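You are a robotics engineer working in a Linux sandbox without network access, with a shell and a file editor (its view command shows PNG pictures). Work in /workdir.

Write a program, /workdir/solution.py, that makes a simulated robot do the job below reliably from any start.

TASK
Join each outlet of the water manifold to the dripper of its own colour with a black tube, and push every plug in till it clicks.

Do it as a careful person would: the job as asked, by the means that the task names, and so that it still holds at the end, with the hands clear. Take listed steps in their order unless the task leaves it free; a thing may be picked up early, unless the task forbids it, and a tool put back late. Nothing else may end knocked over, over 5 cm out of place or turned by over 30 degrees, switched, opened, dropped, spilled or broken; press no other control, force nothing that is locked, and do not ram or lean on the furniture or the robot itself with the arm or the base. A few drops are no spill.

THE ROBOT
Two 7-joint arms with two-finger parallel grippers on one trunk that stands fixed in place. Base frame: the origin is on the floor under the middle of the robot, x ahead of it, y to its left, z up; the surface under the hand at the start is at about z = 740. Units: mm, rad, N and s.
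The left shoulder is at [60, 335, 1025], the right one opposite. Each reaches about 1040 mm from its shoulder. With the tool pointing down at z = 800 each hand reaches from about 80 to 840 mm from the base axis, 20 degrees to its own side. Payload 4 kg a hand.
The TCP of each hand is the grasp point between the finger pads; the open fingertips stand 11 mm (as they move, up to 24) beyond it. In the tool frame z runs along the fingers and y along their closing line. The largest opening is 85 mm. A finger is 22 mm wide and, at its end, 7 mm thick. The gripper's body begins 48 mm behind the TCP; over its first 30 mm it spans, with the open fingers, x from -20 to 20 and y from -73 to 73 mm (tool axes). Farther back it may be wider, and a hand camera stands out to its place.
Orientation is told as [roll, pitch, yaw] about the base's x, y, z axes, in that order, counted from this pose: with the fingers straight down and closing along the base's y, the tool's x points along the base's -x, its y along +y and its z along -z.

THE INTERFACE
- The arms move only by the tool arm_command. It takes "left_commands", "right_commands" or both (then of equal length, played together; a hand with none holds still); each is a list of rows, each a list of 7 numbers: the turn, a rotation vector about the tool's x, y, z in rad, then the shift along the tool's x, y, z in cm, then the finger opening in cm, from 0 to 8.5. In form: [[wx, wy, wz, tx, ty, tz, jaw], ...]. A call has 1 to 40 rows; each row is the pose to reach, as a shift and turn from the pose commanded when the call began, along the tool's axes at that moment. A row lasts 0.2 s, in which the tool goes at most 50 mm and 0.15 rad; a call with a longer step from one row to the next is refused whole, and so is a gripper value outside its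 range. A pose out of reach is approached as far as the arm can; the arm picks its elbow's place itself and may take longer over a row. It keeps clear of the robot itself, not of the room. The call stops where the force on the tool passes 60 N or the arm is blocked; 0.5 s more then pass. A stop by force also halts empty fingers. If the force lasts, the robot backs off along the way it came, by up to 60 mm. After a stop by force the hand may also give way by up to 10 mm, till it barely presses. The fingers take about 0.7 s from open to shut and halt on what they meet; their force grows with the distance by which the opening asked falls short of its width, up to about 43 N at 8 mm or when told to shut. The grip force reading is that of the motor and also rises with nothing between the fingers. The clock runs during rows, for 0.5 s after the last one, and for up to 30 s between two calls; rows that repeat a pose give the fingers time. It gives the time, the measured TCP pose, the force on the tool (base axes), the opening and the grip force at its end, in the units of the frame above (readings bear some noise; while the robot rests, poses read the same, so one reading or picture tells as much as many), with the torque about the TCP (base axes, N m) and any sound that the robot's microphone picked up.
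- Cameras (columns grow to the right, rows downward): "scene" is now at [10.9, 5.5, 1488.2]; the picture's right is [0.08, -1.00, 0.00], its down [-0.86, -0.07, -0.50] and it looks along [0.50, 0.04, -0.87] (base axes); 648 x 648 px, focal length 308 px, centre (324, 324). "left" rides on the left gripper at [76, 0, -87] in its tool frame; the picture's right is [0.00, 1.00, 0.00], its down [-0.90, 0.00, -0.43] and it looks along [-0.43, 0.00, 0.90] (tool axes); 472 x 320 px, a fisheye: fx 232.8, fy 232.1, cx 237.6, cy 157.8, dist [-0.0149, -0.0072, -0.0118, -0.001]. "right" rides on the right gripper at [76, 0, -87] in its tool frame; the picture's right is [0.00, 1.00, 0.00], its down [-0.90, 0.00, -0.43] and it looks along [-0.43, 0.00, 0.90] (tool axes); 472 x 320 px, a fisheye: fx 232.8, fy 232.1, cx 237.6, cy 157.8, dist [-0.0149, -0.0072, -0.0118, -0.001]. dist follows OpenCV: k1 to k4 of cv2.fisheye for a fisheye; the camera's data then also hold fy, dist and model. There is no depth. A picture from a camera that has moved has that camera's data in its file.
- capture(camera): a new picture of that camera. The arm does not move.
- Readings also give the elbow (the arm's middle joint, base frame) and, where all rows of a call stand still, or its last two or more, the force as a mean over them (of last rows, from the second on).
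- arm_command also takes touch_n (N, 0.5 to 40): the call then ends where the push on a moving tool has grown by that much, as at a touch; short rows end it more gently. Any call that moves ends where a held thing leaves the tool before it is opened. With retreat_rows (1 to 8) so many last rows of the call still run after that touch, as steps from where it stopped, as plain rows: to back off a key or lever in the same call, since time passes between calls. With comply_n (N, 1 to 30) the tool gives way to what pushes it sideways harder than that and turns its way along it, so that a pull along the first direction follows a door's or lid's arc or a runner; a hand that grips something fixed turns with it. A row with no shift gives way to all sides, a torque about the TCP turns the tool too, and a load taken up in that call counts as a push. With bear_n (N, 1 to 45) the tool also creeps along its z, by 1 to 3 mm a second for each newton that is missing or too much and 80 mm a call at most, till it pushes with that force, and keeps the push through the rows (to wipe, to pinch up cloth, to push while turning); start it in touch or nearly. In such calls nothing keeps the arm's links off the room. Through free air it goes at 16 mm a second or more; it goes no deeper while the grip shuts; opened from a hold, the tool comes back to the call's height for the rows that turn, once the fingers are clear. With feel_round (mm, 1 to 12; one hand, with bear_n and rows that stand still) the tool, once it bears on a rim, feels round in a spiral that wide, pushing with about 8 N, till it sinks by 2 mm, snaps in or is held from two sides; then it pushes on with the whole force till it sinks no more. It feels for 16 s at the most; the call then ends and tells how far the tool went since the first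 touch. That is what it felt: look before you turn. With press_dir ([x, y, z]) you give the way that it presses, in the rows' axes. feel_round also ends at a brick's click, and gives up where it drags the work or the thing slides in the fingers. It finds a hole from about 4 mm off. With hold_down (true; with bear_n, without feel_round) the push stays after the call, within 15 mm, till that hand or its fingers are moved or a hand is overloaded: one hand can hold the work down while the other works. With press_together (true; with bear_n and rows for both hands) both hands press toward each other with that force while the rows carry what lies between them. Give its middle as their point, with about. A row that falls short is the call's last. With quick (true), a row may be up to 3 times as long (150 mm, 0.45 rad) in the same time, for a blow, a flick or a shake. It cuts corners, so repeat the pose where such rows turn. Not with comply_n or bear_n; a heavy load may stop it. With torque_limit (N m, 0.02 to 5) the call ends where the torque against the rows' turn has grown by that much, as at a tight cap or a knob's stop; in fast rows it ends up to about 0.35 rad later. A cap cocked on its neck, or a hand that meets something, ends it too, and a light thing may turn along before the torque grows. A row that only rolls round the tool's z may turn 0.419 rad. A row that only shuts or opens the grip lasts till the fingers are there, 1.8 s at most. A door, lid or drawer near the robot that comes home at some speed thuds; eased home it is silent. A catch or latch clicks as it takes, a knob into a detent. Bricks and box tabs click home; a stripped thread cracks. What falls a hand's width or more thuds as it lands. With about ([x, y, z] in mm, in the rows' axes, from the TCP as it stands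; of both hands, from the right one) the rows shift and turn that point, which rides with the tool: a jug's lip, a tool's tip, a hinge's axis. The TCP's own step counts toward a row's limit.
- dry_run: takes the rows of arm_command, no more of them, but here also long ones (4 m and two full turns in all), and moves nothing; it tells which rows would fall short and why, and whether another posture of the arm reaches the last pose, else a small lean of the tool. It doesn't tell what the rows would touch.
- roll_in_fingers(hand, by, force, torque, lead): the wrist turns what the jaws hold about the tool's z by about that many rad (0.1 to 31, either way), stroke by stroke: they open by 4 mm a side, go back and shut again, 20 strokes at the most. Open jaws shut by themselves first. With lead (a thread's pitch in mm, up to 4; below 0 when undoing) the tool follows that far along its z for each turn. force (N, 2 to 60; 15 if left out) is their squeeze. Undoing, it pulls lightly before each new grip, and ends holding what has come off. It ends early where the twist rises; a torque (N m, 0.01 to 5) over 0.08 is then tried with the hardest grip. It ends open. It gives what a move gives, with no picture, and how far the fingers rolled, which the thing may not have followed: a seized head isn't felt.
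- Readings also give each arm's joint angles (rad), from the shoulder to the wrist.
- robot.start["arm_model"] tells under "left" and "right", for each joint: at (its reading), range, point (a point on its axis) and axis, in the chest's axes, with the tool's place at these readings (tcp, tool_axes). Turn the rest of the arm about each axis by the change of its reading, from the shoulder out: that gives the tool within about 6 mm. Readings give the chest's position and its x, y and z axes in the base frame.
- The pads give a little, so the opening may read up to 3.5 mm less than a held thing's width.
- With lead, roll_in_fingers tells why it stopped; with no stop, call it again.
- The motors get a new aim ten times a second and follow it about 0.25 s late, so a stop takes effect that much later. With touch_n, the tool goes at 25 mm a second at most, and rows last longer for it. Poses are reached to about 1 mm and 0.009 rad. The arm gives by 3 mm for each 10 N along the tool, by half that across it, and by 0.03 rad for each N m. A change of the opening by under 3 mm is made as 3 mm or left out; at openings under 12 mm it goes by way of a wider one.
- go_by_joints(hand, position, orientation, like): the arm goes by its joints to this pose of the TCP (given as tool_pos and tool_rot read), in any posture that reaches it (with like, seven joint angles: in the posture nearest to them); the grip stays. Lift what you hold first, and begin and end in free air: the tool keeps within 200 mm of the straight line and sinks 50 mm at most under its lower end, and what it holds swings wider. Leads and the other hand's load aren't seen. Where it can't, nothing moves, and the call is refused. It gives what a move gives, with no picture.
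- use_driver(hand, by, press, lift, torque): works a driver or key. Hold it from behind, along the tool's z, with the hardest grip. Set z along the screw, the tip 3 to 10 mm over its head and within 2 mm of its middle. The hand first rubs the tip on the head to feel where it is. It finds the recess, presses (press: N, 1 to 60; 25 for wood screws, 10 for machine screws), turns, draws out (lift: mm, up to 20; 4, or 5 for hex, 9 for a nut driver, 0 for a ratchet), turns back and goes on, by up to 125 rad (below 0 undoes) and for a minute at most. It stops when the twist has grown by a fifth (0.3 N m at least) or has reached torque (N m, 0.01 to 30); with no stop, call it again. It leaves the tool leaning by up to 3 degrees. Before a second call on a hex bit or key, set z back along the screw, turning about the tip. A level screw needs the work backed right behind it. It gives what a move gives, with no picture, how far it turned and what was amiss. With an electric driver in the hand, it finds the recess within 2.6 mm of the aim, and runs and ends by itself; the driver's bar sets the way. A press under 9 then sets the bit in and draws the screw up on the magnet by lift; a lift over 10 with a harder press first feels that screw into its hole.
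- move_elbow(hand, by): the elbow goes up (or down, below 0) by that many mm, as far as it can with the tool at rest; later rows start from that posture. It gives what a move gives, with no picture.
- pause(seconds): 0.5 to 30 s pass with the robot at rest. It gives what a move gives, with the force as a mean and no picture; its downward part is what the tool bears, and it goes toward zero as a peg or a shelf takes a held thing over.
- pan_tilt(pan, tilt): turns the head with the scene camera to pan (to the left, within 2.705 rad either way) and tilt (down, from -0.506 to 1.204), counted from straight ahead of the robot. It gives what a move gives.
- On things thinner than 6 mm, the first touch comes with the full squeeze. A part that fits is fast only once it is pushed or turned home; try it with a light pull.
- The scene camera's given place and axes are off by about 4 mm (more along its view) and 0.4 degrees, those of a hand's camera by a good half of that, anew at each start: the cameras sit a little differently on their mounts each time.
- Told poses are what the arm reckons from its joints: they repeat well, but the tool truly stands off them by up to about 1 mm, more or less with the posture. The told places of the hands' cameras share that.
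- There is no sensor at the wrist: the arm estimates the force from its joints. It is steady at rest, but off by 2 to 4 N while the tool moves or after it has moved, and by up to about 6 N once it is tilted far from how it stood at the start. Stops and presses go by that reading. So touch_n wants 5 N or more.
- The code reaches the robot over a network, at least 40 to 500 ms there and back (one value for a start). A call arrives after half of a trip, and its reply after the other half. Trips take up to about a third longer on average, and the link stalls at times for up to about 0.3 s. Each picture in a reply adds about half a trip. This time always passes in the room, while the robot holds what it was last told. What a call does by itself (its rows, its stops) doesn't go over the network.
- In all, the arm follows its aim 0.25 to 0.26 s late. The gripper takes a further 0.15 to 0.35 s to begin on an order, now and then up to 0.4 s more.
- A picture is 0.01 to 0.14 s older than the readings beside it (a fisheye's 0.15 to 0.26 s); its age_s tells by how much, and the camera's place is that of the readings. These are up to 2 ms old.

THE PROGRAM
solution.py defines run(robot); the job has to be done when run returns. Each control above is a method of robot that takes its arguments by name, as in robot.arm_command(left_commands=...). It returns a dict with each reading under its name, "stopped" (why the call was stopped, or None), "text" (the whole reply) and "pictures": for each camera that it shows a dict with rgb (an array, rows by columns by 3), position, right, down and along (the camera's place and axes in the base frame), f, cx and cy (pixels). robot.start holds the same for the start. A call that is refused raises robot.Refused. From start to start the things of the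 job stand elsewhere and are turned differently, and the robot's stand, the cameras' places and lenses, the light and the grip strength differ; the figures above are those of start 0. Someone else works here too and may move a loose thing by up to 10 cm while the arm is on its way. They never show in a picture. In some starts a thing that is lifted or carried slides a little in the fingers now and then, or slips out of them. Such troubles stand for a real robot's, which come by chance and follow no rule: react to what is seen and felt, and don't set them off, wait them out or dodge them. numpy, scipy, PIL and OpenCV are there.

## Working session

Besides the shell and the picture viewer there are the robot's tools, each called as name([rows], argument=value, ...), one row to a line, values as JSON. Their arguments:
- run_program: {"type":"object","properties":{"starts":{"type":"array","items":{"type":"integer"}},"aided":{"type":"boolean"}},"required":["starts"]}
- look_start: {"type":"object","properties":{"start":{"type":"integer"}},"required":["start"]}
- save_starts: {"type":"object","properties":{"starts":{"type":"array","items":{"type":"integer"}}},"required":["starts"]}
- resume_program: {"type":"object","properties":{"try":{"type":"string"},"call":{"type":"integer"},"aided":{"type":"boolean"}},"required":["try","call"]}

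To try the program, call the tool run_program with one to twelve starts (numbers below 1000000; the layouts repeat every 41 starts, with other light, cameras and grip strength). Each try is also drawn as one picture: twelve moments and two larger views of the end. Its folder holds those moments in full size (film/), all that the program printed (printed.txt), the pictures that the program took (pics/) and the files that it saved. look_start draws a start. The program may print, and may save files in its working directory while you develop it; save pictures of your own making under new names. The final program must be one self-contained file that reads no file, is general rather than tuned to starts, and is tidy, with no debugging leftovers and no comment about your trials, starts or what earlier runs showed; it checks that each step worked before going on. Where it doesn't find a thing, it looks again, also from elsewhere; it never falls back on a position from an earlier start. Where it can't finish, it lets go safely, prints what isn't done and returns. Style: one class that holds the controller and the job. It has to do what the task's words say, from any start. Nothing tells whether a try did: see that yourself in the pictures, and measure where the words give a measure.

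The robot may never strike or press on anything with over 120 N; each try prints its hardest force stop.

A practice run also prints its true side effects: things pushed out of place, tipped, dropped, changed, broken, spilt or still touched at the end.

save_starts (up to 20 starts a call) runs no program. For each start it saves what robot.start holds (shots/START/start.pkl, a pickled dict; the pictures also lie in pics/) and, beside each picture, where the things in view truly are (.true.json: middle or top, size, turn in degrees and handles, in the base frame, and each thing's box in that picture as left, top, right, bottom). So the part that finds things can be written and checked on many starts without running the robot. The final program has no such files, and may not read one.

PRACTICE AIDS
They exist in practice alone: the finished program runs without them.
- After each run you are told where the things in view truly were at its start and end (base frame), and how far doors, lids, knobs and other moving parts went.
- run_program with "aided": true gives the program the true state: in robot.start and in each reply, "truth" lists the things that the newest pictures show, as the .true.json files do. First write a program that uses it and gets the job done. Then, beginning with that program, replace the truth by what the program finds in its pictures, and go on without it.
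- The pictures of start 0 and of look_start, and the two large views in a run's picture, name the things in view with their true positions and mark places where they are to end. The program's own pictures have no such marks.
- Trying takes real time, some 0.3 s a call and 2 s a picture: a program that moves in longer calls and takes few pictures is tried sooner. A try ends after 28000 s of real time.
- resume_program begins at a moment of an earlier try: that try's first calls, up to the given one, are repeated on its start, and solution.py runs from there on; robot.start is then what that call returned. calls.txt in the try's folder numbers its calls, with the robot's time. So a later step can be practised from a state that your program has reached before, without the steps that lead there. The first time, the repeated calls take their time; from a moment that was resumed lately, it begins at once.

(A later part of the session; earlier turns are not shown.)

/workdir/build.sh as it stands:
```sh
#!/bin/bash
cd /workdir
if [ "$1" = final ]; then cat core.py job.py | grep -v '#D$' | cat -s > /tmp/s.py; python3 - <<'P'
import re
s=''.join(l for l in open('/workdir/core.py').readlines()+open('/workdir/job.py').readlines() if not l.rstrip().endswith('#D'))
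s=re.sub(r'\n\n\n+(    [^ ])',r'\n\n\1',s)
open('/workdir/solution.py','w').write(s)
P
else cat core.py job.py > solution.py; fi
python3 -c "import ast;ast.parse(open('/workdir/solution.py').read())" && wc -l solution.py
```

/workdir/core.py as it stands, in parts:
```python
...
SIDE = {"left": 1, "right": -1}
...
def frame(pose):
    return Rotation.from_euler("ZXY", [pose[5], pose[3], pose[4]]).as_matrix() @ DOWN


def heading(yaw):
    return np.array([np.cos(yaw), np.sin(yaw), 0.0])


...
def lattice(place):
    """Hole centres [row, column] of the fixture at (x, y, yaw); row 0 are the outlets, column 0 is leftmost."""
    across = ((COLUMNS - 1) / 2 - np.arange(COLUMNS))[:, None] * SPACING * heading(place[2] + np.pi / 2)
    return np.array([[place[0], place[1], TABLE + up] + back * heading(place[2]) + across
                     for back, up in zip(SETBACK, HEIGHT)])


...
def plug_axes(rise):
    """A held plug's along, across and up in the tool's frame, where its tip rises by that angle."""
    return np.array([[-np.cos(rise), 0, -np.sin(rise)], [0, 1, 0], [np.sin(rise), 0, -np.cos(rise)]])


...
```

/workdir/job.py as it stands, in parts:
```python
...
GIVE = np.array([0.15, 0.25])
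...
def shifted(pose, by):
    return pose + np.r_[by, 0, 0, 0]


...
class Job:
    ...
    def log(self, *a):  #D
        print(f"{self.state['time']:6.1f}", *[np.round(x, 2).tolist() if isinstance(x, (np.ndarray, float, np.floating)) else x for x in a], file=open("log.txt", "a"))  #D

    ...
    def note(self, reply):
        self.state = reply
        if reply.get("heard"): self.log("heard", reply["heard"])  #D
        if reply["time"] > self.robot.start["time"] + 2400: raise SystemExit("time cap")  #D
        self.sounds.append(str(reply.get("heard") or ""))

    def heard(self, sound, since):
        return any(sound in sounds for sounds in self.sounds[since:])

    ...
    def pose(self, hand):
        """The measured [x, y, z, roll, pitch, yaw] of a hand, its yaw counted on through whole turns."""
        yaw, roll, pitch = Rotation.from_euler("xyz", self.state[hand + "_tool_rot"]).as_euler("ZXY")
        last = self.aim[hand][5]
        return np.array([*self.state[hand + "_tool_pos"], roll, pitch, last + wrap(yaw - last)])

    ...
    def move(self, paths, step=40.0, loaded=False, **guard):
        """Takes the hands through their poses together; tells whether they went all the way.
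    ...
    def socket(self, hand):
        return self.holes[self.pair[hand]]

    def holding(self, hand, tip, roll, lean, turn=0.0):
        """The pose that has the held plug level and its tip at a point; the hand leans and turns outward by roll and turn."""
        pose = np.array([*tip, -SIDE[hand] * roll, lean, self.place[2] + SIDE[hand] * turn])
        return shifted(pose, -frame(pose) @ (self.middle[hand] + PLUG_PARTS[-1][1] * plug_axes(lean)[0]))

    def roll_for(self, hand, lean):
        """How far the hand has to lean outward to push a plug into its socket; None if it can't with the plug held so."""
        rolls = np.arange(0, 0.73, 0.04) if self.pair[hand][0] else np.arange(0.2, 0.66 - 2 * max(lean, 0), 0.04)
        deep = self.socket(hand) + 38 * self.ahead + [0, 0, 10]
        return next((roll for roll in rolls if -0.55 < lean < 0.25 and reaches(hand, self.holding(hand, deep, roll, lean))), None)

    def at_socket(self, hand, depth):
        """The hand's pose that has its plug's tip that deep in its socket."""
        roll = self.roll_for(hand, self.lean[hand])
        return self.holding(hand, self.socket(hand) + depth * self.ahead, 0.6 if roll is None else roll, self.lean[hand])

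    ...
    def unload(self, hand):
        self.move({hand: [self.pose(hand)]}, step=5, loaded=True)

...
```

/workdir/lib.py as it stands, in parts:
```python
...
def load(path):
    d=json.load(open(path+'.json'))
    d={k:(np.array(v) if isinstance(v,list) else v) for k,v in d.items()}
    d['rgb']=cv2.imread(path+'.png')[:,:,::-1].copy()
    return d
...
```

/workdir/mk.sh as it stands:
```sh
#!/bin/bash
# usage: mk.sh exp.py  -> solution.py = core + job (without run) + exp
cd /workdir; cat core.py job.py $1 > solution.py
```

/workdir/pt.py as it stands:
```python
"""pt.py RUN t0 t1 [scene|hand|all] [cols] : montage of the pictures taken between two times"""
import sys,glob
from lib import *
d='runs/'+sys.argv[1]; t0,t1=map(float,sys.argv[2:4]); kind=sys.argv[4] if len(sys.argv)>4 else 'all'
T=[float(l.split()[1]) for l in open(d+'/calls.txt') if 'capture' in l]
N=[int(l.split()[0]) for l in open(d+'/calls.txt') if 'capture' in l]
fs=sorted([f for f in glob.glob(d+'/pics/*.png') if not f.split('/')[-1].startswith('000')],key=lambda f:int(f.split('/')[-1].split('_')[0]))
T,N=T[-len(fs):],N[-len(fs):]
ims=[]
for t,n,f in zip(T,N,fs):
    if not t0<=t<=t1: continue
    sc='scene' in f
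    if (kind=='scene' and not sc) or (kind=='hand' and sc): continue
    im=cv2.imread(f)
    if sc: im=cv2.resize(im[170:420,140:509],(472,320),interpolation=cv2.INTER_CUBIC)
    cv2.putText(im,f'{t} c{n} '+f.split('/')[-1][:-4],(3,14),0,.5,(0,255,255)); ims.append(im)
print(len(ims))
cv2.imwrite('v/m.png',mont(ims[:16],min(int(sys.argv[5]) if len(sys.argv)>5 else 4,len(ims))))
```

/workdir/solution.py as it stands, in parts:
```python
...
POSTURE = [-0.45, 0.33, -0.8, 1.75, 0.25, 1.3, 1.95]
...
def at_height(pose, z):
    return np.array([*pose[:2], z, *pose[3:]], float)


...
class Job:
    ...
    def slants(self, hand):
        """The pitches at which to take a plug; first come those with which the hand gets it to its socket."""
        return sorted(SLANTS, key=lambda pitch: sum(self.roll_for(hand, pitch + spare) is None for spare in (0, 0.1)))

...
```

```bash
cd /workdir && awk '$1+0>=808 && $1+0<=890' runs/031_start14/log.txt | sed -E 's/, /,/g' | cut -c1-170; python3 pt.py 031_start14 800 930 all 4
```

```text
 808.1   gauge left [-5.76,0.0,18.9] -0.03 7.34
 808.1   gauge right [-4.68,0.0,23.57] -0.28 12.25
 808.1 line up left (0,0) [620.47,288.92,792.33,-0.2,-0.03,-0.0] False
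 818.8   push 3 [1.53,0.38,-0.33,0.0,0.0,0.0] [-4.3,0.5,-0.7] 14.8
 820.0   push 7 [3.43,-0.02,-0.73,0.0,0.01,0.0] [-9.5,1.2,2.0] 14.8
 821.2   push 11 [5.43,-0.52,-0.83,0.0,0.01,0.0] [-11.8,1.6,1.5] 14.8
 822.4   push 15 [6.23,-0.02,-0.73,-0.01,0.02,-0.0] [-18.0,1.4,2.2] 14.8
 823.6   push 19 [7.73,0.08,-0.83,-0.0,0.01,-0.0] [-20.9,1.8,1.5] 14.8
 824.8   push 23 [7.83,0.08,-0.73,-0.0,0.01,-0.0] [-26.8,2.2,2.4] 14.8
 826.0   push 27 [7.93,-0.02,-0.73,0.0,0.01,-0.0] [-30.0,0.7,2.1] 14.8
 827.1   push 31 [8.13,-0.02,-0.53,0.01,0.02,-0.0] [-29.9,-0.7,1.1] 14.8
 828.3   push 35 [8.13,0.18,-0.63,0.0,0.02,-0.01] [-30.5,-1.1,1.4] 14.8
 829.5   push 39 [8.23,0.08,-0.63,0.01,0.02,-0.0] [-31.2,-1.6,1.5] 14.8
 831.2   short left [671.47,289.65,799.41,-0.21,-0.12,0.01] [-34.37,-0.85,-7.71,0.01,0.11,-0.01] stopped in row 3 (left hand): the arm was blocked; the commanded pose is 
 834.0   tug 8.63 8.03 [19.6,-0.6,-7.8]
 838.5 line up left (0,0) [635.85,288.91,792.33,-0.2,0.0,-0.0] False
 846.7   push 3 [6.75,0.39,0.17,-0.0,-0.01,-0.0] [5.5,0.2,-0.7] 14.8
 848.0   push 7 [6.85,0.39,0.37,-0.0,-0.0,-0.0] [0.4,0.4,-0.3] 14.8
 849.2   push 11 [7.05,0.09,0.77,0.01,0.01,-0.0] [-8.5,0.8,4.6] 14.8
 850.5   push 15 [7.25,0.09,0.97,-0.0,0.02,0.0] [-15.1,1.0,5.2] 14.8
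 851.6   push 19 [7.25,0.09,0.67,0.0,0.01,0.0] [-22.8,1.6,7.6] 14.8
 852.8   push 23 [7.75,0.09,0.47,0.0,0.02,-0.0] [-27.6,2.5,7.2] 14.8
 854.0   push 27 [7.85,0.09,0.27,0.0,0.02,0.0] [-28.5,1.9,5.0] 14.8
 855.2   push 31 [7.95,0.19,0.27,-0.0,0.02,-0.0] [-29.0,-0.1,4.2] 14.8
 856.4   push 35 [8.05,0.29,0.27,0.0,0.02,-0.01] [-30.0,-1.0,3.6] 14.8
 857.5   push 39 [8.15,0.09,0.37,0.01,0.02,-0.0] [-30.0,-1.4,2.6] 14.8
 859.2   short left [672.85,288.88,799.76,-0.21,-0.08,0.01] [-34.65,0.22,-6.96,0.01,0.1,-0.01] stopped in row 3 (left hand): the arm was blocked; the commanded pose is no
 862.0   tug 8.35 7.85 [20.0,-1.1,-0.4]
 866.4 line up left (0,0) [635.85,288.91,792.33,-0.2,0.0,-0.0] False
 874.3   push 3 [5.55,-0.11,0.67,0.0,0.0,0.0] [3.5,1.7,-0.5] 14.8
 875.5   push 7 [5.55,-0.11,0.67,0.0,0.01,0.0] [-2.9,2.0,0.2] 14.8
 876.7   push 11 [5.65,0.39,0.97,-0.01,0.01,-0.01] [-13.2,2.9,5.2] 14.8
 877.9   push 15 [5.75,0.09,0.97,0.0,0.01,-0.0] [-19.7,2.1,6.5] 14.8
 879.1   push 19 [5.75,0.19,0.97,-0.0,0.01,0.0] [-24.5,3.0,6.7] 14.8
 880.3   push 23 [6.05,0.09,0.87,0.0,0.02,-0.0] [-28.3,2.1,6.5] 14.8
 881.5   push 27 [6.15,-0.11,0.77,0.01,0.02,0.0] [-28.3,1.0,4.6] 14.8
 882.7   push 31 [6.25,0.19,0.67,-0.0,0.02,-0.01] [-28.8,-1.1,4.8] 14.8
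 883.9   push 35 [6.35,-0.01,0.77,0.01,0.02,-0.0] [-29.3,-1.9,4.3] 14.8
 885.0   push 39 [6.35,0.09,0.67,0.0,0.02,-0.0] [-29.4,-3.2,2.8] 14.8
 886.7   short left [672.85,289.83,798.59,-0.21,-0.09,0.0] [-36.45,-0.83,-5.49,0.01,0.11,-0.01] stopped in row 3 (left hand): the arm was blocked; the commanded pose is n
 889.5   tug 6.55 5.95 [19.4,-2.1,-1.6]
10
```

View /workdir/v/m.png

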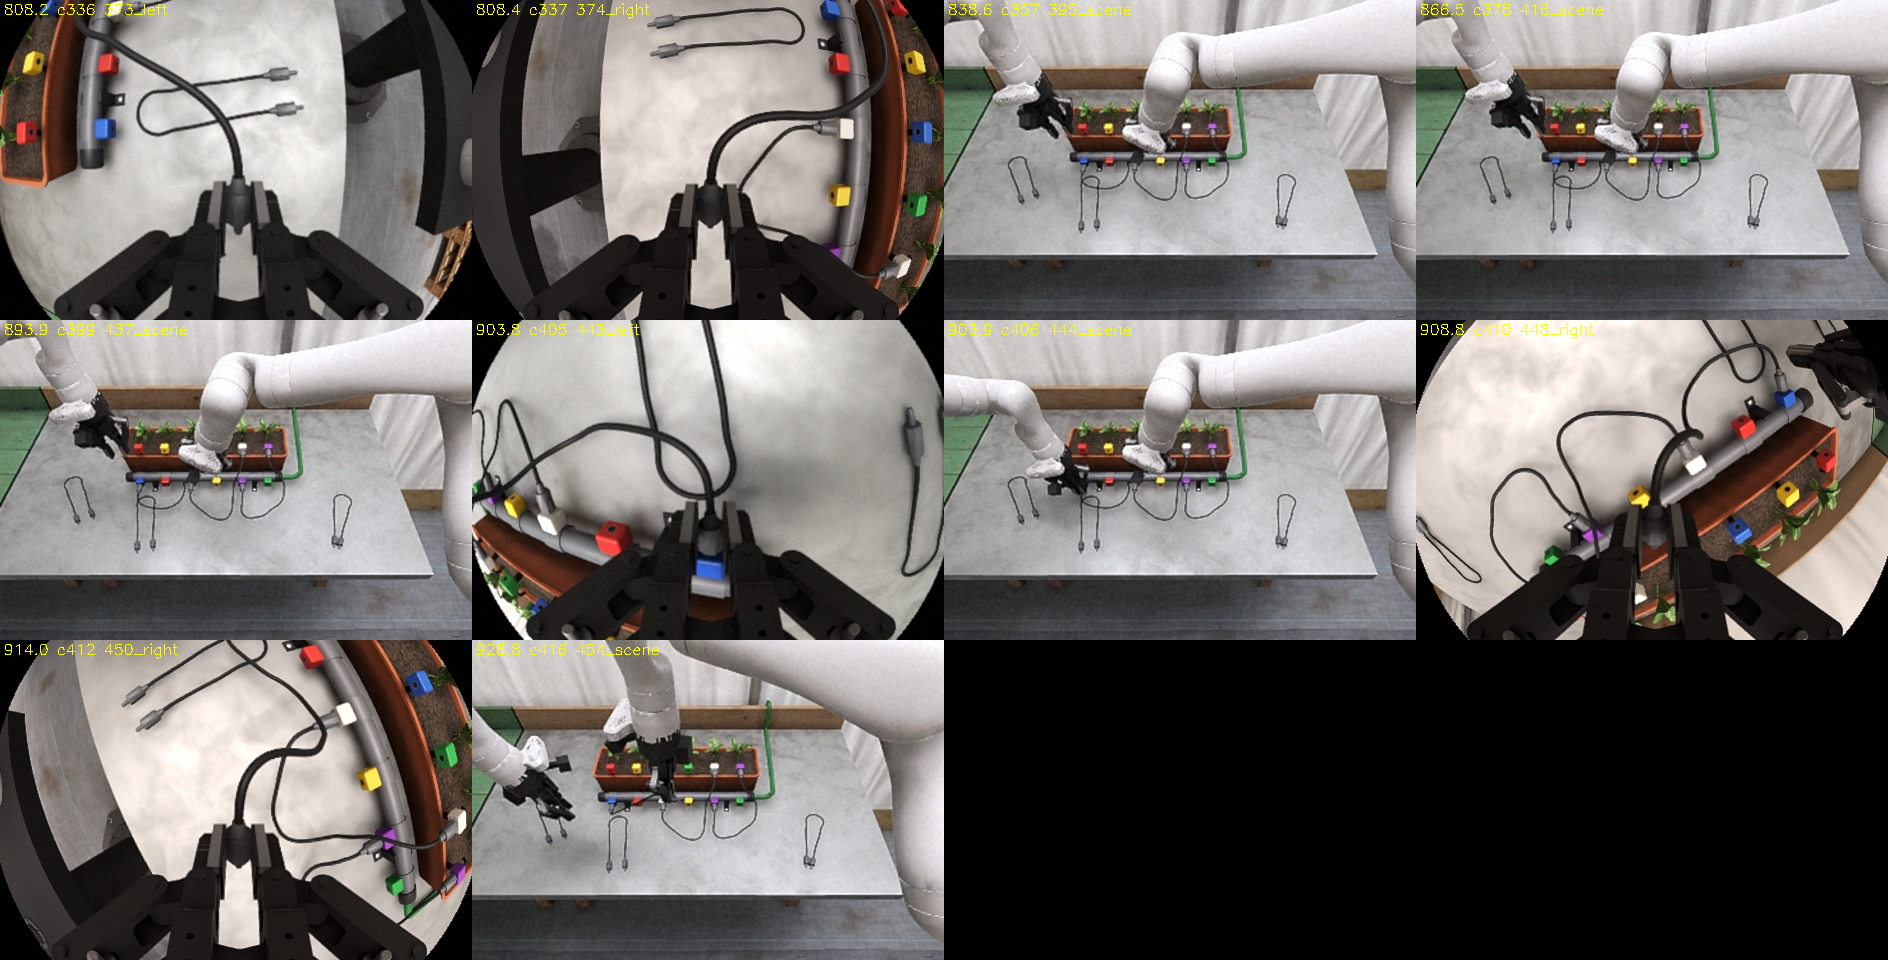

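```bash
cd /workdir && ls runs | tr '\n' ' '; echo; cat > t_click.py <<'E'
import re,glob,ast,sys,numpy as np
for d in sorted(glob.glob('runs/0[23]*_start*'),key=lambda d:(int(d.split('start')[1]),d)):
    try: L=open(d+'/log.txt').read().split('\n')
    except: continue
    out=[];cur=None
    for l in L:
        m=re.search(r'line up (\w+) \((\d), (\d)\)',l)
        if m:
            if cur and cur['f']: out.append(cur)
            cur=dict(h=m[1][0],s=m[2]+m[3],f=[],snap=False)
        if cur is None: continue
        if 'heard snap' in l: cur['snap']=True; cur['n']=len(cur['f'])
        m=re.search(r'push \d+ (\[.*?\]) (\[.*?\])',l)
        if m: cur['f'].append(-ast.literal_eval(m[2])[0])
    if cur and cur['f']: out.append(cur)
    s=[f"{c['s']}:{max(c['f']):.0f}{'' if c['snap'] else 'x'}" for c in sorted(out,key=lambda c:c['s'])]
    if len(s)>5: print(d[5:],' '.join(s))
E
python3 t_click.py | cut -c1-200
```

```text
002_start1 004_start0 005_start0 006_start0 007_start0 008_start0 009_start0 010_start0 011_start14 011_start2 011_start20 011_start24 011_start25 011_start27 011_start6 011_start9 012_start0 013_start0 013_start14 013_start6 013_start9 014_start0 015_start0 016_start0 017_start6 018_start14 018_start25 018_start6 018_start9 019_start0 019_start1 019_start2 019_start23 019_start24 019_start3 019_start4 019_start5 020_start3 021_start3 022_start10 022_start19 022_start20 022_start24 022_start27 022_start3 022_start4 022_start5 022_start6 022_start9 023_start4 024_start9 025_start10 026_start27 027_start10 028_start10 029_start14 029_start18 029_start24 029_start3 029_start4 029_start6 029_start8 029_start9 030_start24 031_start10 031_start14 031_start24 031_start5 
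029_start3 00:22 01:18 02:18 03:20 04:29 05:34 10:16 11:18 12:21 13:21 14:24 15:25
029_start4 00:22 01:22 02:26 03:19 03:20 03:19 03:18 03:18 04:20 05:22 10:30 11:45x 11:21 12:27 13:18 14:26 15:19
031_start5 00:15x 00:20 01:22x 01:33 01:34 02:39 03:18 04:14x 04:29 05:24 05:25 10:23x 10:28 11:20x 11:23x 11:24x 11:34x 11:37x 11:34 12:22x 12:32 13:27 14:22 15:13x 15:35
029_start6 00:29 01:28 02:32 03:24 04:39 05:16 10:18 11:32 12:25 13:25 14:20 15:22
029_start8 00:20 01:30 02:22 03:30 03:16x 03:30 04:25 05:20 10:24 11:40 12:27 13:24 14:38 15:22
029_start9 00:27 01:33 02:20 03:20 04:17 05:20 10:18 11:18 12:25 13:18 14:25 15:23
031_start10 00:23 00:23 01:14x 01:31 02:22x 02:19x 02:21x 02:20 03:31 04:20x 04:27 04:30 05:22x 05:20 10:13x 10:13 11:19 12:32 13:22 14:26x 14:26 14:-6x 15:23 15:25
029_start14 00:24 01:33x 01:18x 01:27 02:22 03:21 04:24 05:16 10:26 11:24 12:25 13:16 14:24 15:16
031_start14 00:31x 00:30x 00:29x 01:12x 01:28 02:22x 02:21x 02:23x 02:26 03:25 04:22x 04:22 10:11x 10:24 11:25 14:18 15:19
029_start18 00:26 01:24 02:23 03:18 04:28 05:16 10:19 11:17 12:22 13:24 14:19 15:17
029_start24 00:17 01:22 02:22 03:29 04:32 05:47x 05:34 10:27 11:27 12:20 13:22 14:27 15:16
031_start24 00:18 00:16 01:10x 01:23 02:19 02:-2x 03:27 04:23x 04:34 05:19x 05:18 10:16x 10:31 11:31 12:20 13:21x 13:21 14:21x 14:22x 14:24x 14:30 15:16
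```

```bash
cd /workdir && cat t_reach.py | head -60; python3 - <<'E'
import pickle
s=pickle.load(open('/workdir/shots/14/start.pkl','rb'))
print(s['arm_model'])
E
```

```text
exec(open('solution.py').read())
class R: start={'time':0}
pairs=[[(0,4),(1,5)],[(0,2),(1,4)],[(0,0),(1,2)],[(1,0),(0,1)],[(1,1),(0,3)],[(1,3),(0,5)]]
for x in (505,605,655):
  for y in (-105,-55,45,95):
    j=Job(R); j.place=np.array([x,y,0.]); j.holes=lattice(j.place); j.ahead=heading(0); out=[]
    for p in pairs:
        j.pair=dict(zip(SIDE,p))
        for h in SIDE:
            s=j.slants(h)[0]; r=j.roll_for(h,s)
            out.append(f"{s:.2f}/{'None' if r is None else round(r,2)}{'' if j.roll_for(h,s+.1) is not None else '!'}")
    print(x,y,*out)
{'left': {'at': [-0.35325, 0.23894, -0.54751, 1.50378, 0.12462, 1.43361, 2.94263], 'range': [[-3.05433, 3.05433], [-2.19911, 2.19911], [-3.05433, 3.05433], [0.03491, 2.53073], [-3.05433, 3.05433], [-2.04204, 2.04204], [-3.05433, 3.05433]], 'point': [[60.0, 330.0, -128.4], [58.1, 335.0, 0.0], [102.7, 358.3, 204.4], [148.2, 369.3, 409.6], [349.5, 322.3, 381.9], [452.4, 301.4, 367.5], [452.4, 301.2, 200.0]], 'axis': [[0.0, 0.0, -1.0], [-0.346, 0.9382, 0.0], [0.2221, 0.0819, 0.9716], [0.1791, 0.9761, -0.1232], [0.9712, -0.1955, -0.1365], [0.1973, 0.9803, 0.0], [0.0002, -0.0001, -1.0]], 'slides': [False, False, False, False, False, False, False], 'tcp': [452.4, 301.2, 58.0], 'tool_axes': [[-1.0, -0.0004, -0.0002], [-0.0004, 1.0, -0.0001], [0.0002, -0.0001, -1.0]]}, 'right': {'at': [-0.04695, 0.36059, -0.72867, 1.48545, 0.24173, 1.38719, 2.44748], 'range': [[-3.05433, 3.05433], [-2.19911, 2.19911], [-3.05433, 3.05433], [0.03491, 2.53073], [-3.05433, 3.05433], [-2.04204, 2.04204], [-3.05433, 3.05433]], 'point': [[60.0, -330.0, -128.4], [59.7, -335.4,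 0.0], [133.6, -345.2, 196.9], [204.0, -343.8, 395.2], [357.8, -207.8, 358.7], [437.8, -141.1, 339.4], [437.7, -141.0, 171.9]], 'axis': [[0.0, 0.0, 1.0], [0.047, 0.9989, 0.0], [-0.3524, 0.0166, -0.9357], [-0.5874, 0.7745, 0.2349], [-0.756, -0.6287, 0.1824], [-0.6395, 0.7688, -0.0004], [-0.0004, 0.0002, 1.0]], 'slides': [False, False, False, False, False, False, False], 'tcp': [437.8, -141.0, 29.9], 'tool_axes': [[-1.0, 0.0002, -0.0004], [0.0002, 1.0, -0.0002], [0.0004, -0.0002, -1.0]]}}
```

```bash
cd /workdir && awk '$2>806 && $2<848' runs/031_start14/calls.txt | cut -c1-80 | tr '\n' ';'; grep -E "place|edge" runs/031_start14/log.txt; ls runs/030_start24; cat runs/030_start24/log.txt | head -20
```

```text
334 806.7 s arm_command;335 808.1 s arm_command;336 808.2 s capture;337 808.4 s capture;338 812.6 s arm_command;339 814.2 s arm_command;340 817.2 s arm_command;341 818.8 s arm_command;342 820.0 s arm_command;343 821.2 s arm_command;344 822.4 s arm_command;345 823.6 s arm_command;346 824.8 s arm_command;347 826.0 s arm_command;348 827.1 s arm_command;349 828.3 s arm_command;350 829.5 s arm_command;351 831.2 s arm_command;352 832.2 s arm_command;353 834.0 s arm_command;354 835.4 s arm_command;355 836.8 s arm_command;356 838.5 s arm_command;357 838.6 s capture;358 839.8 s arm_command;359 841.4 s arm_command;360 844.4 s arm_command;361 845.8 s arm_command;362 846.7 s arm_command;  16.6 place [655.16, 95.17, -0.0] 47 [9, 10, 9, 8, 6, 5]
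  16.6 edge 381.16 pairs [[(0, 4), (1, 5)], [(0, 2), (1, 4)], [(0, 0), (1, 2)], [(1, 0), (0, 1)], [(1, 1), (0, 3)], [(1, 3), (0, 5)]]
calls.txt
film
film.png
pics
printed.txt
solution.pycat: runs/030_start24/log.txt: No such file or directory
```

```bash
cd /workdir && cat > exp.py <<'E'


def setup(robot):
    j = Job(robot)
    j.place = np.array([655.16, 95.17, 0.0]); j.holes = lattice(j.place); j.ahead = heading(0)
    j.pair = dict(left=(0, 0), right=(1, 2)); j.pairs = [j.pair]
    j.jaw = dict(left=0, right=0)
    j.middle = dict(left=np.array([-5.76, 0, 18.9]), right=np.array([-4.68, 0, 23.57])); j.lean = dict(left=-0.03, right=-0.28)
    j.aim = {h: j.pose(h) for h in SIDE}
    return j

def run(robot):
    j = setup(robot); hand = "left"
    j.log("joints", j.state["left_joint angles"], j.state["left_elbow"])
    roll0 = j.roll_for(hand, j.lean[hand])
    trim, since = np.zeros(6), 0
    for k, depth in enumerate(range(3, 44, 4)):
        roll = roll0 + (0.12 * (k % 2) if depth > 8 else 0)
        mouth = j.holding(hand, j.socket(hand), roll, j.lean[hand])
        if j.heard("snap", since) or not j.move({hand: [shifted(mouth, depth * j.ahead) + trim]}, step=3, loaded=True):
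            break
        error = j.pose(hand) - mouth
        j.log("  push", depth, error, j.state[hand + "_wrist_force"], j.state[hand + "_moment"])
        trim += np.r_[0, GIVE * j.state[hand + "_wrist_force"][1:] - 0.5 * error[1:3], -0.7 * error[3:]]
    print(open("log.txt").read())
E
./mk.sh exp.py
```

```text
(no output)
```

resume_program(try="031_start14", call=340)

```text
start 14: the program ran to its end; ended at 826 s after 7 calls; force stops 0; side effects: drip tube a is still touched; drip tube b is still touched; picture: runs/032_start14/film.png
truly, at the start (base frame, mm): drip tube middle [648.0, 484.0, 743.0]; tube plug middle [548.0, 452.0, 747.0], turned -61.0 degrees; tube plug middle [569.0, 415.0, 747.0], turned -61.0 degrees; drip tube middle [564.0, 260.0, 743.0]; tube plug middle [458.0, 265.0, 747.0], turned -81.0 degrees; tube plug middle [465.0, 224.0, 747.0], turned -81.0 degrees; drip tube middle [670.0, 169.0, 743.0]; tube plug middle [570.0, 190.0, 747.0], turned -77.0 degrees; tube plug middle [579.0, 149.0, 747.0], turned -77.0 degrees; drip tube middle [667.0, 44.0, 743.0]; tube plug middle [575.0, 91.0, 747.0], turned -105.0 degrees; tube plug middle [564.0, 51.0, 747.0], turned -105.0 degrees; drip tube middle [633.0, -67.0, 745.0]; tube plug middle [553.0, -69.0, 747.0], turned -85.0 degrees; tube plug middle [557.0, -110.0, 747.0], turned -85.0 degrees; drip tube middle [576.0, -265.0, 743.0]
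truly, at the end (base frame, mm): drip tube middle [648.0, 484.0, 743.0]; tube plug middle [548.0, 452.0, 747.0], turned -61.0 degrees; tube plug middle [569.0, 415.0, 747.0], turned -61.0 degrees; drip tube middle [564.0, 260.0, 743.0]; tube plug middle [458.0, 265.0, 747.0], turned -81.0 degrees; tube plug middle [465.0, 224.0, 747.0], turned -81.0 degrees; drip tube middle [590.0, 178.0, 808.0]; tube plug middle [645.0, 285.0, 773.0], turned 89.0 degrees; tube plug middle [606.0, 86.0, 901.0], turned 71.0 degrees; drip tube middle [603.0, 42.0, 776.0]; tube plug middle [645.0, 133.0, 774.0], turned 89.0 degrees; tube plug middle [715.0, -19.0, 844.0], turned 91.0 degrees; drip tube middle [600.0, -83.0, 788.0]; tube plug middle [715.0, -95.0, 844.0], turned 90.0 degrees; tube plug middle [645.0, -19.0, 774.0], turned 90.0 degrees; drip tube middle [571.0, -304.0, 743.0]
 817.2 joints [-0.407, 0.974, -0.7, 1.433, 0.482, 0.88, 2.798] [374.9, 473.0, 1265.0]
 818.8   push 3 [1.96, 0.31, -0.15, 0.0, 0.01, 0.0] [-4.8, 0.2, -0.1] [-0.2, -0.24, 0.21]
 820.0   push 7 [3.46, 0.41, -0.35, -0.01, 0.01, -0.01] [-10.1, 1.1, 1.2] [-0.23, -0.17, 0.16]
 821.2   push 11 [5.46, -0.39, -0.85, 0.01, 0.01, -0.0] [-12.7, 2.3, 1.7] [-0.48, -0.22, 0.09]
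 822.4   push 15 [6.26, -0.46, -0.87, -0.0, 0.01, 0.0] [-16.5, 1.8, 0.7] [-0.25, 0.06, 0.03]
 823.6   push 19 [7.66, -0.09, -0.65, -0.01, 0.01, 0.0] [-21.3, 2.5, 1.4] [-0.64, -0.02, -0.09]
 824.8   push 23 [8.06, -0.26, -0.77, 0.0, 0.01, -0.0] [-28.2, 1.0, 3.7] [-0.19, 0.13, -0.09]
 826.0 heard snap
 826.0   push 27 [11.16, -0.19, -1.25, 0.0, 0.01, -0.0] [-28.7, 2.9, 1.3] [-0.64, 0.32, -0.21]
```

```bash
cd /workdir && cat > exp.py <<'E'


def setup(robot):
    j = Job(robot)
    j.place = np.array([655.16, 95.17, 0.0]); j.holes = lattice(j.place); j.ahead = heading(0)
    j.pair = dict(left=(0, 0), right=(1, 2)); j.pairs = [j.pair]
    j.jaw = dict(left=0, right=0)
    j.middle = dict(left=np.array([-5.76, 0, 18.9]), right=np.array([-4.68, 0, 23.57])); j.lean = dict(left=-0.03, right=-0.28)
    j.aim = {h: j.pose(h) for h in SIDE}
    return j

def hold(j, hand, dp, dy, dz=0):
    pose = np.array([*(j.socket(hand) + [0, 0, dz]), -0.2, j.lean[hand] + dp, dy])
    return shifted(pose, -frame(pose) @ (j.middle[hand] + 15 * plug_axes(j.lean[hand])[0])) - [5.5, 0, 0, 0, 0, 0]

def run(robot):
    j = setup(robot); hand = "left"
    trim, since = np.zeros(6), 0
    seq = [(d, 0, 0, 0) for d in (3, 7, 11, 15, 19)]
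    for d in (20, 23, 26):
        seq += [(d, 0.04, 0, 0), (d, 0, 0.04, 0), (d, -0.04, 0, 0), (d, 0, -0.04, 0)]
    for depth, dp, dy, dz in seq:
        mouth = hold(j, hand, dp, dy, dz)
        if j.heard("snap", since) or not j.move({hand: [shifted(mouth, depth * j.ahead) + trim]}, step=3, loaded=True):
            break
        error = j.pose(hand) - mouth
        j.log(depth, dp, dy, error, j.state[hand + "_wrist_force"], j.state[hand + "_moment"])
        if dp == dy == 0: trim += np.r_[0, GIVE * j.state[hand + "_wrist_force"][1:] - 0.5 * error[1:3], -0.7 * error[3:]]
    print(open("log.txt").read().replace(", ", ","))
E
./mk.sh exp.py
```

```text
(no output)
```

resume_program(try="031_start14", call=340)

```text
start 14: the program ran to its end; ended at 834 s after 15 calls; force stops 0; side effects: drip tube a is still touched; drip tube b is still touched; picture: runs/033_start14/film.png
truly, at the start (base frame, mm): drip tube middle [648.0, 484.0, 743.0]; tube plug middle [548.0, 452.0, 747.0], turned -61.0 degrees; tube plug middle [569.0, 415.0, 747.0], turned -61.0 degrees; drip tube middle [564.0, 260.0, 743.0]; tube plug middle [458.0, 265.0, 747.0], turned -81.0 degrees; tube plug middle [465.0, 224.0, 747.0], turned -81.0 degrees; drip tube middle [670.0, 169.0, 743.0]; tube plug middle [570.0, 190.0, 747.0], turned -77.0 degrees; tube plug middle [579.0, 149.0, 747.0], turned -77.0 degrees; drip tube middle [667.0, 44.0, 743.0]; tube plug middle [575.0, 91.0, 747.0], turned -105.0 degrees; tube plug middle [564.0, 51.0, 747.0], turned -105.0 degrees; drip tube middle [633.0, -67.0, 745.0]; tube plug middle [553.0, -69.0, 747.0], turned -85.0 degrees; tube plug middle [557.0, -110.0, 747.0], turned -85.0 degrees; drip tube middle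 [576.0, -265.0, 743.0]
truly, at the end (base frame, mm): drip tube middle [648.0, 484.0, 743.0]; tube plug middle [548.0, 452.0, 747.0], turned -61.0 degrees; tube plug middle [569.0, 415.0, 747.0], turned -61.0 degrees; drip tube middle [564.0, 260.0, 743.0]; tube plug middle [458.0, 265.0, 747.0], turned -81.0 degrees; tube plug middle [465.0, 224.0, 747.0], turned -81.0 degrees; drip tube middle [591.0, 177.0, 808.0]; tube plug middle [645.0, 284.0, 774.0], turned 91.0 degrees; tube plug middle [606.0, 86.0, 901.0], turned 71.0 degrees; drip tube middle [603.0, 42.0, 776.0]; tube plug middle [645.0, 133.0, 774.0], turned 89.0 degrees; tube plug middle [715.0, -19.0, 844.0], turned 91.0 degrees; drip tube middle [600.0, -83.0, 788.0]; tube plug middle [715.0, -95.0, 844.0], turned 90.0 degrees; tube plug middle [645.0, -19.0, 774.0], turned 90.0 degrees; drip tube middle [571.0, -304.0, 743.0]
 818.8 3 0 0 [1.96,0.31,-0.15,0.0,0.01,0.0] [-4.8,0.2,-0.1] [-0.2,-0.24,0.21]
 820.0 7 0 0 [3.46,0.41,-0.35,-0.01,0.01,-0.01] [-10.1,1.1,1.2] [-0.23,-0.17,0.16]
 821.2 11 0 0 [5.46,-0.39,-0.85,0.01,0.01,-0.0] [-12.7,2.3,1.7] [-0.48,-0.22,0.09]
 822.4 15 0 0 [6.16,-0.29,-0.85,-0.01,0.01,0.0] [-18.6,2.2,2.7] [-0.44,-0.12,-0.02]
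 823.6 19 0 0 [7.66,-0.29,-0.65,0.0,0.01,0.0] [-22.8,2.6,2.8] [-0.55,-0.11,-0.1]
 824.6 20 0.04 0 [7.6,-0.06,-0.77,-0.0,0.0,-0.0] [-23.1,1.3,0.8] [-0.43,0.16,-0.02]
 825.5 20 0 0.04 [8.1,-0.13,-0.95,-0.0,0.01,-0.01] [-22.7,0.9,1.4] [-0.3,0.35,-0.07]
 826.5 20 -0.04 0 [8.2,-0.02,-0.8,-0.0,0.01,-0.0] [-19.2,1.3,0.0] [-0.34,0.58,-0.11]
 827.5 20 0 -0.04 [8.3,-0.04,-0.75,-0.0,0.01,-0.0] [-20.9,1.0,-0.6] [-0.48,0.51,-0.2]
 828.7 23 0.04 0 [8.7,0.24,-0.57,-0.0,0.01,-0.01] [-25.8,2.0,0.7] [-0.51,0.4,-0.03]
 829.7 23 0 0.04 [8.8,-0.23,-0.65,-0.0,0.01,-0.0] [-26.0,2.1,2.1] [-0.72,0.29,-0.1]
 830.7 23 -0.04 0 [8.9,-0.22,-0.6,-0.0,0.01,-0.0] [-23.8,2.0,0.5] [-0.46,0.5,-0.01]
 831.7 23 0 -0.04 [9.2,-0.14,-0.85,-0.0,0.01,-0.0] [-24.4,0.3,0.5] [-0.37,0.52,-0.09]
 832.9 26 0.04 0 [9.5,0.04,-0.67,-0.0,0.02,-0.0] [-28.3,2.8,2.8] [-0.44,0.41,-0.17]
 833.9 heard snap
 833.9 26 0 0.04 [11.6,0.07,-0.85,-0.0,0.01,-0.01] [-27.2,1.9,1.9] [-0.44,0.2,-0.09]
```

```bash
cd /workdir && cat > exp.py <<'E'


def setup(robot):
    j = Job(robot)
    j.place = np.array([655.16, 95.17, 0.0]); j.holes = lattice(j.place); j.ahead = heading(0)
    j.pair = dict(left=(0, 0), right=(1, 2)); j.pairs = [j.pair]
    j.jaw = dict(left=0, right=0)
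    j.middle = dict(left=np.array([-5.76, 0, 18.9]), right=np.array([-4.68, 0, 23.57])); j.lean = dict(left=-0.03, right=-0.28)
    j.aim = {h: j.pose(h) for h in SIDE}
    return j

def ceiling(j, hand):
    p = j.pose(hand); z = frame(p)[:, 2]
    fore = p[:3] - 310 * z - j.state[hand + "_elbow"]; fore /= np.linalg.norm(fore)
    a6 = np.cross(fore, z); a6 /= np.linalg.norm(a6)
    M = np.cross(0.33 * z, j.ahead)
    return 9 / abs(M @ fore), 9 / abs(M @ a6)

def ramp(j, hand, first=3):
    trim, mouth = np.zeros(6), j.at_socket(hand, 0)
    for depth in range(first, 60, 4):
        if not j.move({hand: [shifted(mouth, depth * j.ahead) + trim]}, step=3, loaded=True):
            break
        error = j.pose(hand) - mouth
        if depth > 18: j.log(depth, error[[0, 1, 2, 4]], j.state[hand + "_wrist_force"], np.array(ceiling(j, hand)).round(0), j.state[hand + "_elbow"][2])
        trim += np.r_[0, GIVE * j.state[hand + "_wrist_force"][1:] - 0.5 * error[1:3], -0.7 * error[3:]]
    j.unload(hand)

def run(robot):
    j = setup(robot); hand = "left"
    j.log(np.array(ceiling(j, hand)), j.state[hand + "_elbow"], j.pose(hand))
    for k in range(2):
        j.note(robot.move_elbow(hand=hand, by=-80))
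        j.log("elbow", np.array(ceiling(j, hand)), j.state[hand + "_elbow"], j.pose(hand), j.state["stopped"])
    ramp(j, hand)
    print(open("log.txt").read().replace(", ", ","))
E
./mk.sh exp.py
```

```text
(no output)
```

resume_program(try="031_start14", call=340)

```text
start 14: the program ran to its end; ended at 839 s after 17 calls; force stops 0; side effects: drip tube a is still touched; drip tube b is still touched; picture: runs/034_start14/film.png
truly, at the start (base frame, mm): drip tube middle [648.0, 484.0, 743.0]; tube plug middle [548.0, 452.0, 747.0], turned -61.0 degrees; tube plug middle [569.0, 415.0, 747.0], turned -61.0 degrees; drip tube middle [564.0, 260.0, 743.0]; tube plug middle [458.0, 265.0, 747.0], turned -81.0 degrees; tube plug middle [465.0, 224.0, 747.0], turned -81.0 degrees; drip tube middle [670.0, 169.0, 743.0]; tube plug middle [570.0, 190.0, 747.0], turned -77.0 degrees; tube plug middle [579.0, 149.0, 747.0], turned -77.0 degrees; drip tube middle [667.0, 44.0, 743.0]; tube plug middle [575.0, 91.0, 747.0], turned -105.0 degrees; tube plug middle [564.0, 51.0, 747.0], turned -105.0 degrees; drip tube middle [633.0, -67.0, 745.0]; tube plug middle [553.0, -69.0, 747.0], turned -85.0 degrees; tube plug middle [557.0, -110.0, 747.0], turned -85.0 degrees; drip tube middle [576.0, -265.0, 743.0]
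truly, at the end (base frame, mm): drip tube middle [648.0, 484.0, 743.0]; tube plug middle [548.0, 452.0, 747.0], turned -61.0 degrees; tube plug middle [569.0, 415.0, 747.0], turned -61.0 degrees; drip tube middle [564.0, 260.0, 743.0]; tube plug middle [458.0, 265.0, 747.0], turned -81.0 degrees; tube plug middle [465.0, 224.0, 747.0], turned -81.0 degrees; drip tube middle [590.0, 179.0, 809.0]; tube plug middle [645.0, 285.0, 774.0], turned 90.0 degrees; tube plug middle [607.0, 86.0, 901.0], turned 71.0 degrees; drip tube middle [603.0, 42.0, 776.0]; tube plug middle [645.0, 133.0, 774.0], turned 89.0 degrees; tube plug middle [715.0, -19.0, 844.0], turned 91.0 degrees; drip tube middle [600.0, -83.0, 788.0]; tube plug middle [715.0, -95.0, 844.0], turned 90.0 degrees; tube plug middle [645.0, -19.0, 774.0], turned 90.0 degrees; drip tube middle [571.0, -304.0, 743.0]
 817.2 [98.23,29.22] [374.9,473.0,1265.0] [620.3,288.7,792.4,-0.2,-0.03,0.0]
 819.1 elbow [50.01,34.43] [382.1,544.1,1192.1] [620.2,288.7,792.4,-0.2,-0.03,0.0] None
 820.6 elbow [39.89,38.26] [391.0,574.0,1115.0] [620.3,289.0,791.8,-0.2,-0.03,0.0] None
 826.9 19 [8.36,-0.39,-0.85,0.01] [-24.1,1.7,0.8] [42.0,36.0] 1111.9
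 828.1 heard snap
 828.1 23 [11.86,-0.39,-0.75,0.01] [-26.0,0.9,1.5] [42.0,36.0] 1112.0
 829.2 27 [12.16,-0.49,-0.65,0.01] [-34.5,2.2,2.1] [42.0,36.0] 1112.0
 830.4 31 [12.76,-0.29,-0.75,0.01] [-36.2,-0.6,1.3] [42.0,36.0] 1108.2
 831.6 35 [13.66,-0.29,-1.05,0.01] [-36.6,-1.9,2.2] [42.0,36.0] 1105.9
 832.9 39 [14.16,-0.29,-0.95,0.02] [-38.4,-3.5,0.5] [42.0,36.0] 1105.8
 834.1 43 [15.06,-0.19,-0.85,0.02] [-40.3,-5.3,1.2] [42.0,36.0] 1105.8
 835.3 47 [15.26,-0.19,-0.85,0.01] [-39.4,-5.6,0.4] [42.0,36.0] 1105.8
 836.5 51 [15.26,-0.19,-0.85,0.01] [-39.8,-5.1,1.2] [42.0,36.0] 1106.0
 838.2   short left [683.34,288.2,800.74,-0.22,-0.13,0.01] [-39.74,0.5,-9.14,0.02,0.12,-0.01] stopped in row 3 (left hand): the arm was blocked (hand on something outsid [-4.7,2.7,2.0] [-0.555,1.389,-1.457,1.293,1.225,1.375,2.436]
```

```bash
cd /workdir && ./build.sh >/dev/null; cat > t_ceil.py <<'E'
import pickle,sys
exec(open('solution.py').read())
class R: start={'time':0}
M=pickle.load(open('shots/14/start.pkl','rb'))['arm_model']
def fk(h,q):
    m=M[h]; Rm=np.eye(3); t=np.zeros(3); P=[];A=[]
    for p,a,q0,qi in zip(m['point'],m['axis'],m['at'],q):
        p=Rm@p+t; a=Rm@a; a/=np.linalg.norm(a); P.append(p); A.append(a)
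        r=Rotation.from_rotvec(a*(qi-q0)).as_matrix(); Rm=r@Rm; t=r@(t-p)+p
    return Rm@m['tcp']+t+[0,0,1025], Rm@np.array(m['tool_axes']).T, np.array(P)+[0,0,1025], np.array(A)
def ik(h,q,path):
    q=np.array(q,float)
    for a,b in zip(path,path[1:]):
        for s in np.linspace(0,1,14)[1:].tolist()+[1,1]:
            g=a+(b-a)*s
            p,Rm,P,A=fk(h,q)
            J=np.r_[np.cross(A,p-P).T/300,A.T]
            e=np.r_[(g[:3]-p)/300,Rotation.from_matrix(frame(g)@Rm.T).as_rotvec()]
            q+=J.T@np.linalg.solve(J@J.T+1e-4*np.eye(6),e)
    return q
def ceil(pose,elbow):
    z=frame(pose)[:,2]; f=pose[:3]-310*z-elbow; f/=np.linalg.norm(f); a6=np.cross(f,z); a6/=np.linalg.norm(a6)
    Mo=np.cross(.33*z,[1,0,0]); return 9/max(abs(Mo@f),abs(Mo@a6))
def circle(h,pose):
    S=np.array([60,335*SIDE[h],1025.]); W=pose[:3]-310*frame(pose)[:,2]; d=np.linalg.norm(W-S); u=(W-S)/d
    a=(421**2-314**2+d*d)/(2*d); r=np.sqrt(max(421**2-a*a,0)); out=np.cross([0,0,1],u)*SIDE[h]; out/=np.linalg.norm(out); up=np.cross(u,out)*SIDE[h]
    return {k:S+a*u+r*(np.cos(np.radians(k))*up+np.sin(np.radians(k))*out) for k in range(0,101,10)}
pairs=[[(0,4),(1,5)],[(0,2),(1,4)],[(0,0),(1,2)],[(1,0),(0,1)],[(1,1),(0,3)],[(1,3),(0,5)]]
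if __name__=='__main__':
  for x in (505,555,605,655):
   for y in (-105,-5,95):
    j=Job(R); j.place=np.array([x,y,0.]); j.holes=lattice(j.place); j.ahead=heading(0); out=[]
    for p in pairs:
        j.pair=dict(zip(SIDE,p))
        for h in SIDE:
            j.lean[h]=j.slants(h)[0]; g=j.at_socket(h,5); s=SIDE[h]
            p0,_,_,_=fk(h,POSTURE)
            q=ik(h,POSTURE,[np.r_[p0,0,0,0.8*s],np.array([420,300*s,1020,0,0,.8*s]),np.array([x-140,g[1],900,0,.35,1.57*s]),at_height(g,920),g])
            e=fk(h,q)[2][3]; C=circle(h,g); k0=min(C,key=lambda k:np.linalg.norm(C[k]-e)); kb=max(C,key=lambda k:ceil(g,C[k]))
            out.append(f"{ceil(g,e):.0f}@{k0}>{ceil(g,C[kb]):.0f}@{kb}")
    print(x,y,*out)
E
python3 t_ceil.py
```

```text
505 -105 33@40>43@10 33@30>39@50 39@40>44@20 37@30>40@40 50@30>46@30 36@40>38@30 36@40>39@30 42@40>48@30 34@40>40@20 44@30>48@40 33@40>39@10 31@30>40@60
505 -5 37@40>47@20 38@30>39@40 45@40>51@30 38@40>41@30 39@30>46@40 33@40>39@20 39@30>39@40 37@40>46@20 38@40>40@30 46@40>50@30 33@40>38@20 38@30>45@40
505 95 42@40>47@30 37@40>40@30 45@30>47@40 34@40>40@20 32@30>41@50 32@40>39@10 33@30>40@50 34@40>43@10 38@30>40@40 40@40>45@30 35@40>38@20 50@30>45@40
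555 -105 34@40>40@10 32@30>38@60 38@40>44@30 35@40>39@50 45@40>45@40 38@40>39@30 38@40>38@30 41@40>44@30 36@40>39@30 40@40>43@40 37@50>39@40 31@40>40@60
555 -5 36@40>41@20 36@40>38@50 44@40>42@40 39@40>39@40 37@40>43@50 35@40>38@30 36@40>38@40 37@40>41@30 39@40>38@40 44@40>43@40 35@40>38@20 36@40>43@50
555 95 41@40>45@30 39@40>38@40 41@40>44@40 36@40>39@30 31@40>41@60 37@40>39@30 32@30>39@60 34@40>40@10 35@40>38@50 39@40>44@30 37@40>39@30 44@40>46@40
605 -105 37@40>41@20 31@40>38@100 39@40>41@30 33@40>38@70 40@40>40@40 37@40>38@50 36@40>38@50 41@40>42@40 37@40>38@50 37@40>42@50 36@50>40@70 30@40>38@70
605 -5 37@40>41@30 33@40>38@60 43@40>43@40 36@40>38@50 35@40>40@50 37@40>39@50 34@40>39@60 37@40>42@30 36@40>39@50 43@40>43@40 37@40>38@50 34@40>39@60
605 95 41@40>41@40 36@40>39@50 37@40>42@50 37@40>38@50 31@40>39@70 37@50>39@70 31@40>39@100 36@40>42@10 33@40>38@60 39@40>40@30 37@40>38@50 40@40>40@50
655 -105 44@40>44@40 31@40>37@90 40@40>39@40 33@40>39@100 36@40>39@50 36@40>39@50 36@40>39@50 39@40>39@50 36@40>38@50 34@40>40@60 44@40>44@40 30@40>38@100
655 -5 39@40>42@30 33@40>38@70 38@40>41@50 32@40>37@100 33@40>38@70 37@40>40@60 34@40>38@60 40@40>39@40 32@40>37@100 38@40>41@50 37@40>40@60 32@40>39@70
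655 95 39@40>39@50 32@40>37@100 35@40>40@60 36@40>39@50 30@40>39@100 44@40>44@40 31@40>37@90 42@40>42@40 33@40>39@70 40@40>39@40 36@40>39@50 36@40>39@50
```

```bash
cd /workdir && grep -n -A16 "line up left (0, 2)" runs/031_start24/log.txt | sed -E 's/, /,/g' | cut -c1-130 | head -24; echo; for d in runs/0{18,19,22,29}_start*; do awk -v d=$d '/unplug/{u=$1} /heard.*pop/{print d, $1, ($1-u<40 && u>0 ? "deliberate" : "UNINTENDED")}' $d/log.txt; done | grep -c deliberate;  for d in runs/0{18,19,22,29}_start*; do awk -v d=$d '/unplug/{u=$1} /heard.*pop/{print d, $1, ($1-u<40 && u>0 ? "deliberate" : "UNINTENDED")}' $d/log.txt; done | grep UNINT
```

```text
72: 312.2 line up left (0,2) [470.3,86.52,791.82,-0.2,-0.04,0.0] False
73- 320.8 EXP short press 1
74- 322.4   push 3 [2.3,-0.24,-0.42,0.0,-0.0,-0.0] [-5.8,0.6,2.7]
75- 323.6   push 7 [3.5,-0.14,-1.12,0.0,0.0,-0.0] [-9.4,0.3,3.5]
76- 324.7   push 11 [5.7,-0.04,-1.02,0.0,0.01,-0.0] [-13.2,1.1,3.0]
77- 325.9   push 15 [6.7,-0.04,-0.72,0.01,0.01,-0.0] [-18.5,3.4,4.8]
78- 327.1   push 19 [9.9,-0.04,-0.82,0.01,0.02,-0.0] [-19.1,3.8,5.1]
79- 328.2 heard snap
80- 329.8   tug 10.1 8.8 [12.9,-1.0,-4.7]
81: 334.7 line up left (0,2) [484.98,86.66,792.33,-0.2,0.0,0.0] False
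82- 341.8 EXP short press 2
83- 343.0   push 3 [6.12,0.06,0.47,-0.0,-0.01,0.0] [2.5,0.3,1.5]
84- 346.9 state ['left'] ['right'] []
85- 354.5   gauge right [-3.87,0.0,18.8] -0.02 9.14
86- 356.0 line up right (1,4) [542.12,-68.95,862.74,0.0,-0.02,0.0] False
87- 363.5 EXP short press 1
88- 365.1   push 3 [2.18,-0.37,-0.64,-0.0,-0.0,0.0] [-3.4,-0.1,0.2]
89- 366.3   push 7 [3.48,-0.27,-0.64,-0.01,0.01,0.0] [-7.0,-1.0,1.0]
90- 367.4   push 11 [5.78,-0.47,-0.84,-0.01,0.01,0.0] [-10.7,-2.1,2.7]
91- 368.6   push 15 [6.58,-0.37,-0.74,-0.01,0.02,0.01] [-17.0,-3.4,3.9]
92- 369.7   push 19 [8.18,-0.27,-0.64,-0.01,0.02,0.01] [-20.8,-3.7,4.5]
93- 372.7   tug 8.28 -4.02 [0.4,0.5,0.3]
94- 382.4   gauge right [-4.12,0.0,18.8] -0.02 9.14
95- 384.0 line up right (1,4) [541.78,-68.95,862.71,0.0,-0.02,0.0] False

9
runs/022_start6 978.6 UNINTENDEDawk: fatal: cannot open file `runs/018_start14/log.txt' for reading: No such file or directory
awk: fatal: cannot open file `runs/018_start25/log.txt' for reading: No such file or directory
awk: fatal: cannot open file `runs/018_start6/log.txt' for reading: No such file or directory
awk: fatal: cannot open file `runs/018_start9/log.txt' for reading: No such file or directory
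awk: fatal: cannot open file `runs/018_start14/log.txt' for reading: No such file or directory
awk: fatal: cannot open file `runs/018_start25/log.txt' for reading: No such file or directory
awk: fatal: cannot open file `runs/018_start6/log.txt' for reading: No such file or directory
awk: fatal: cannot open file `runs/018_start9/log.txt' for reading: No such file or directory
```

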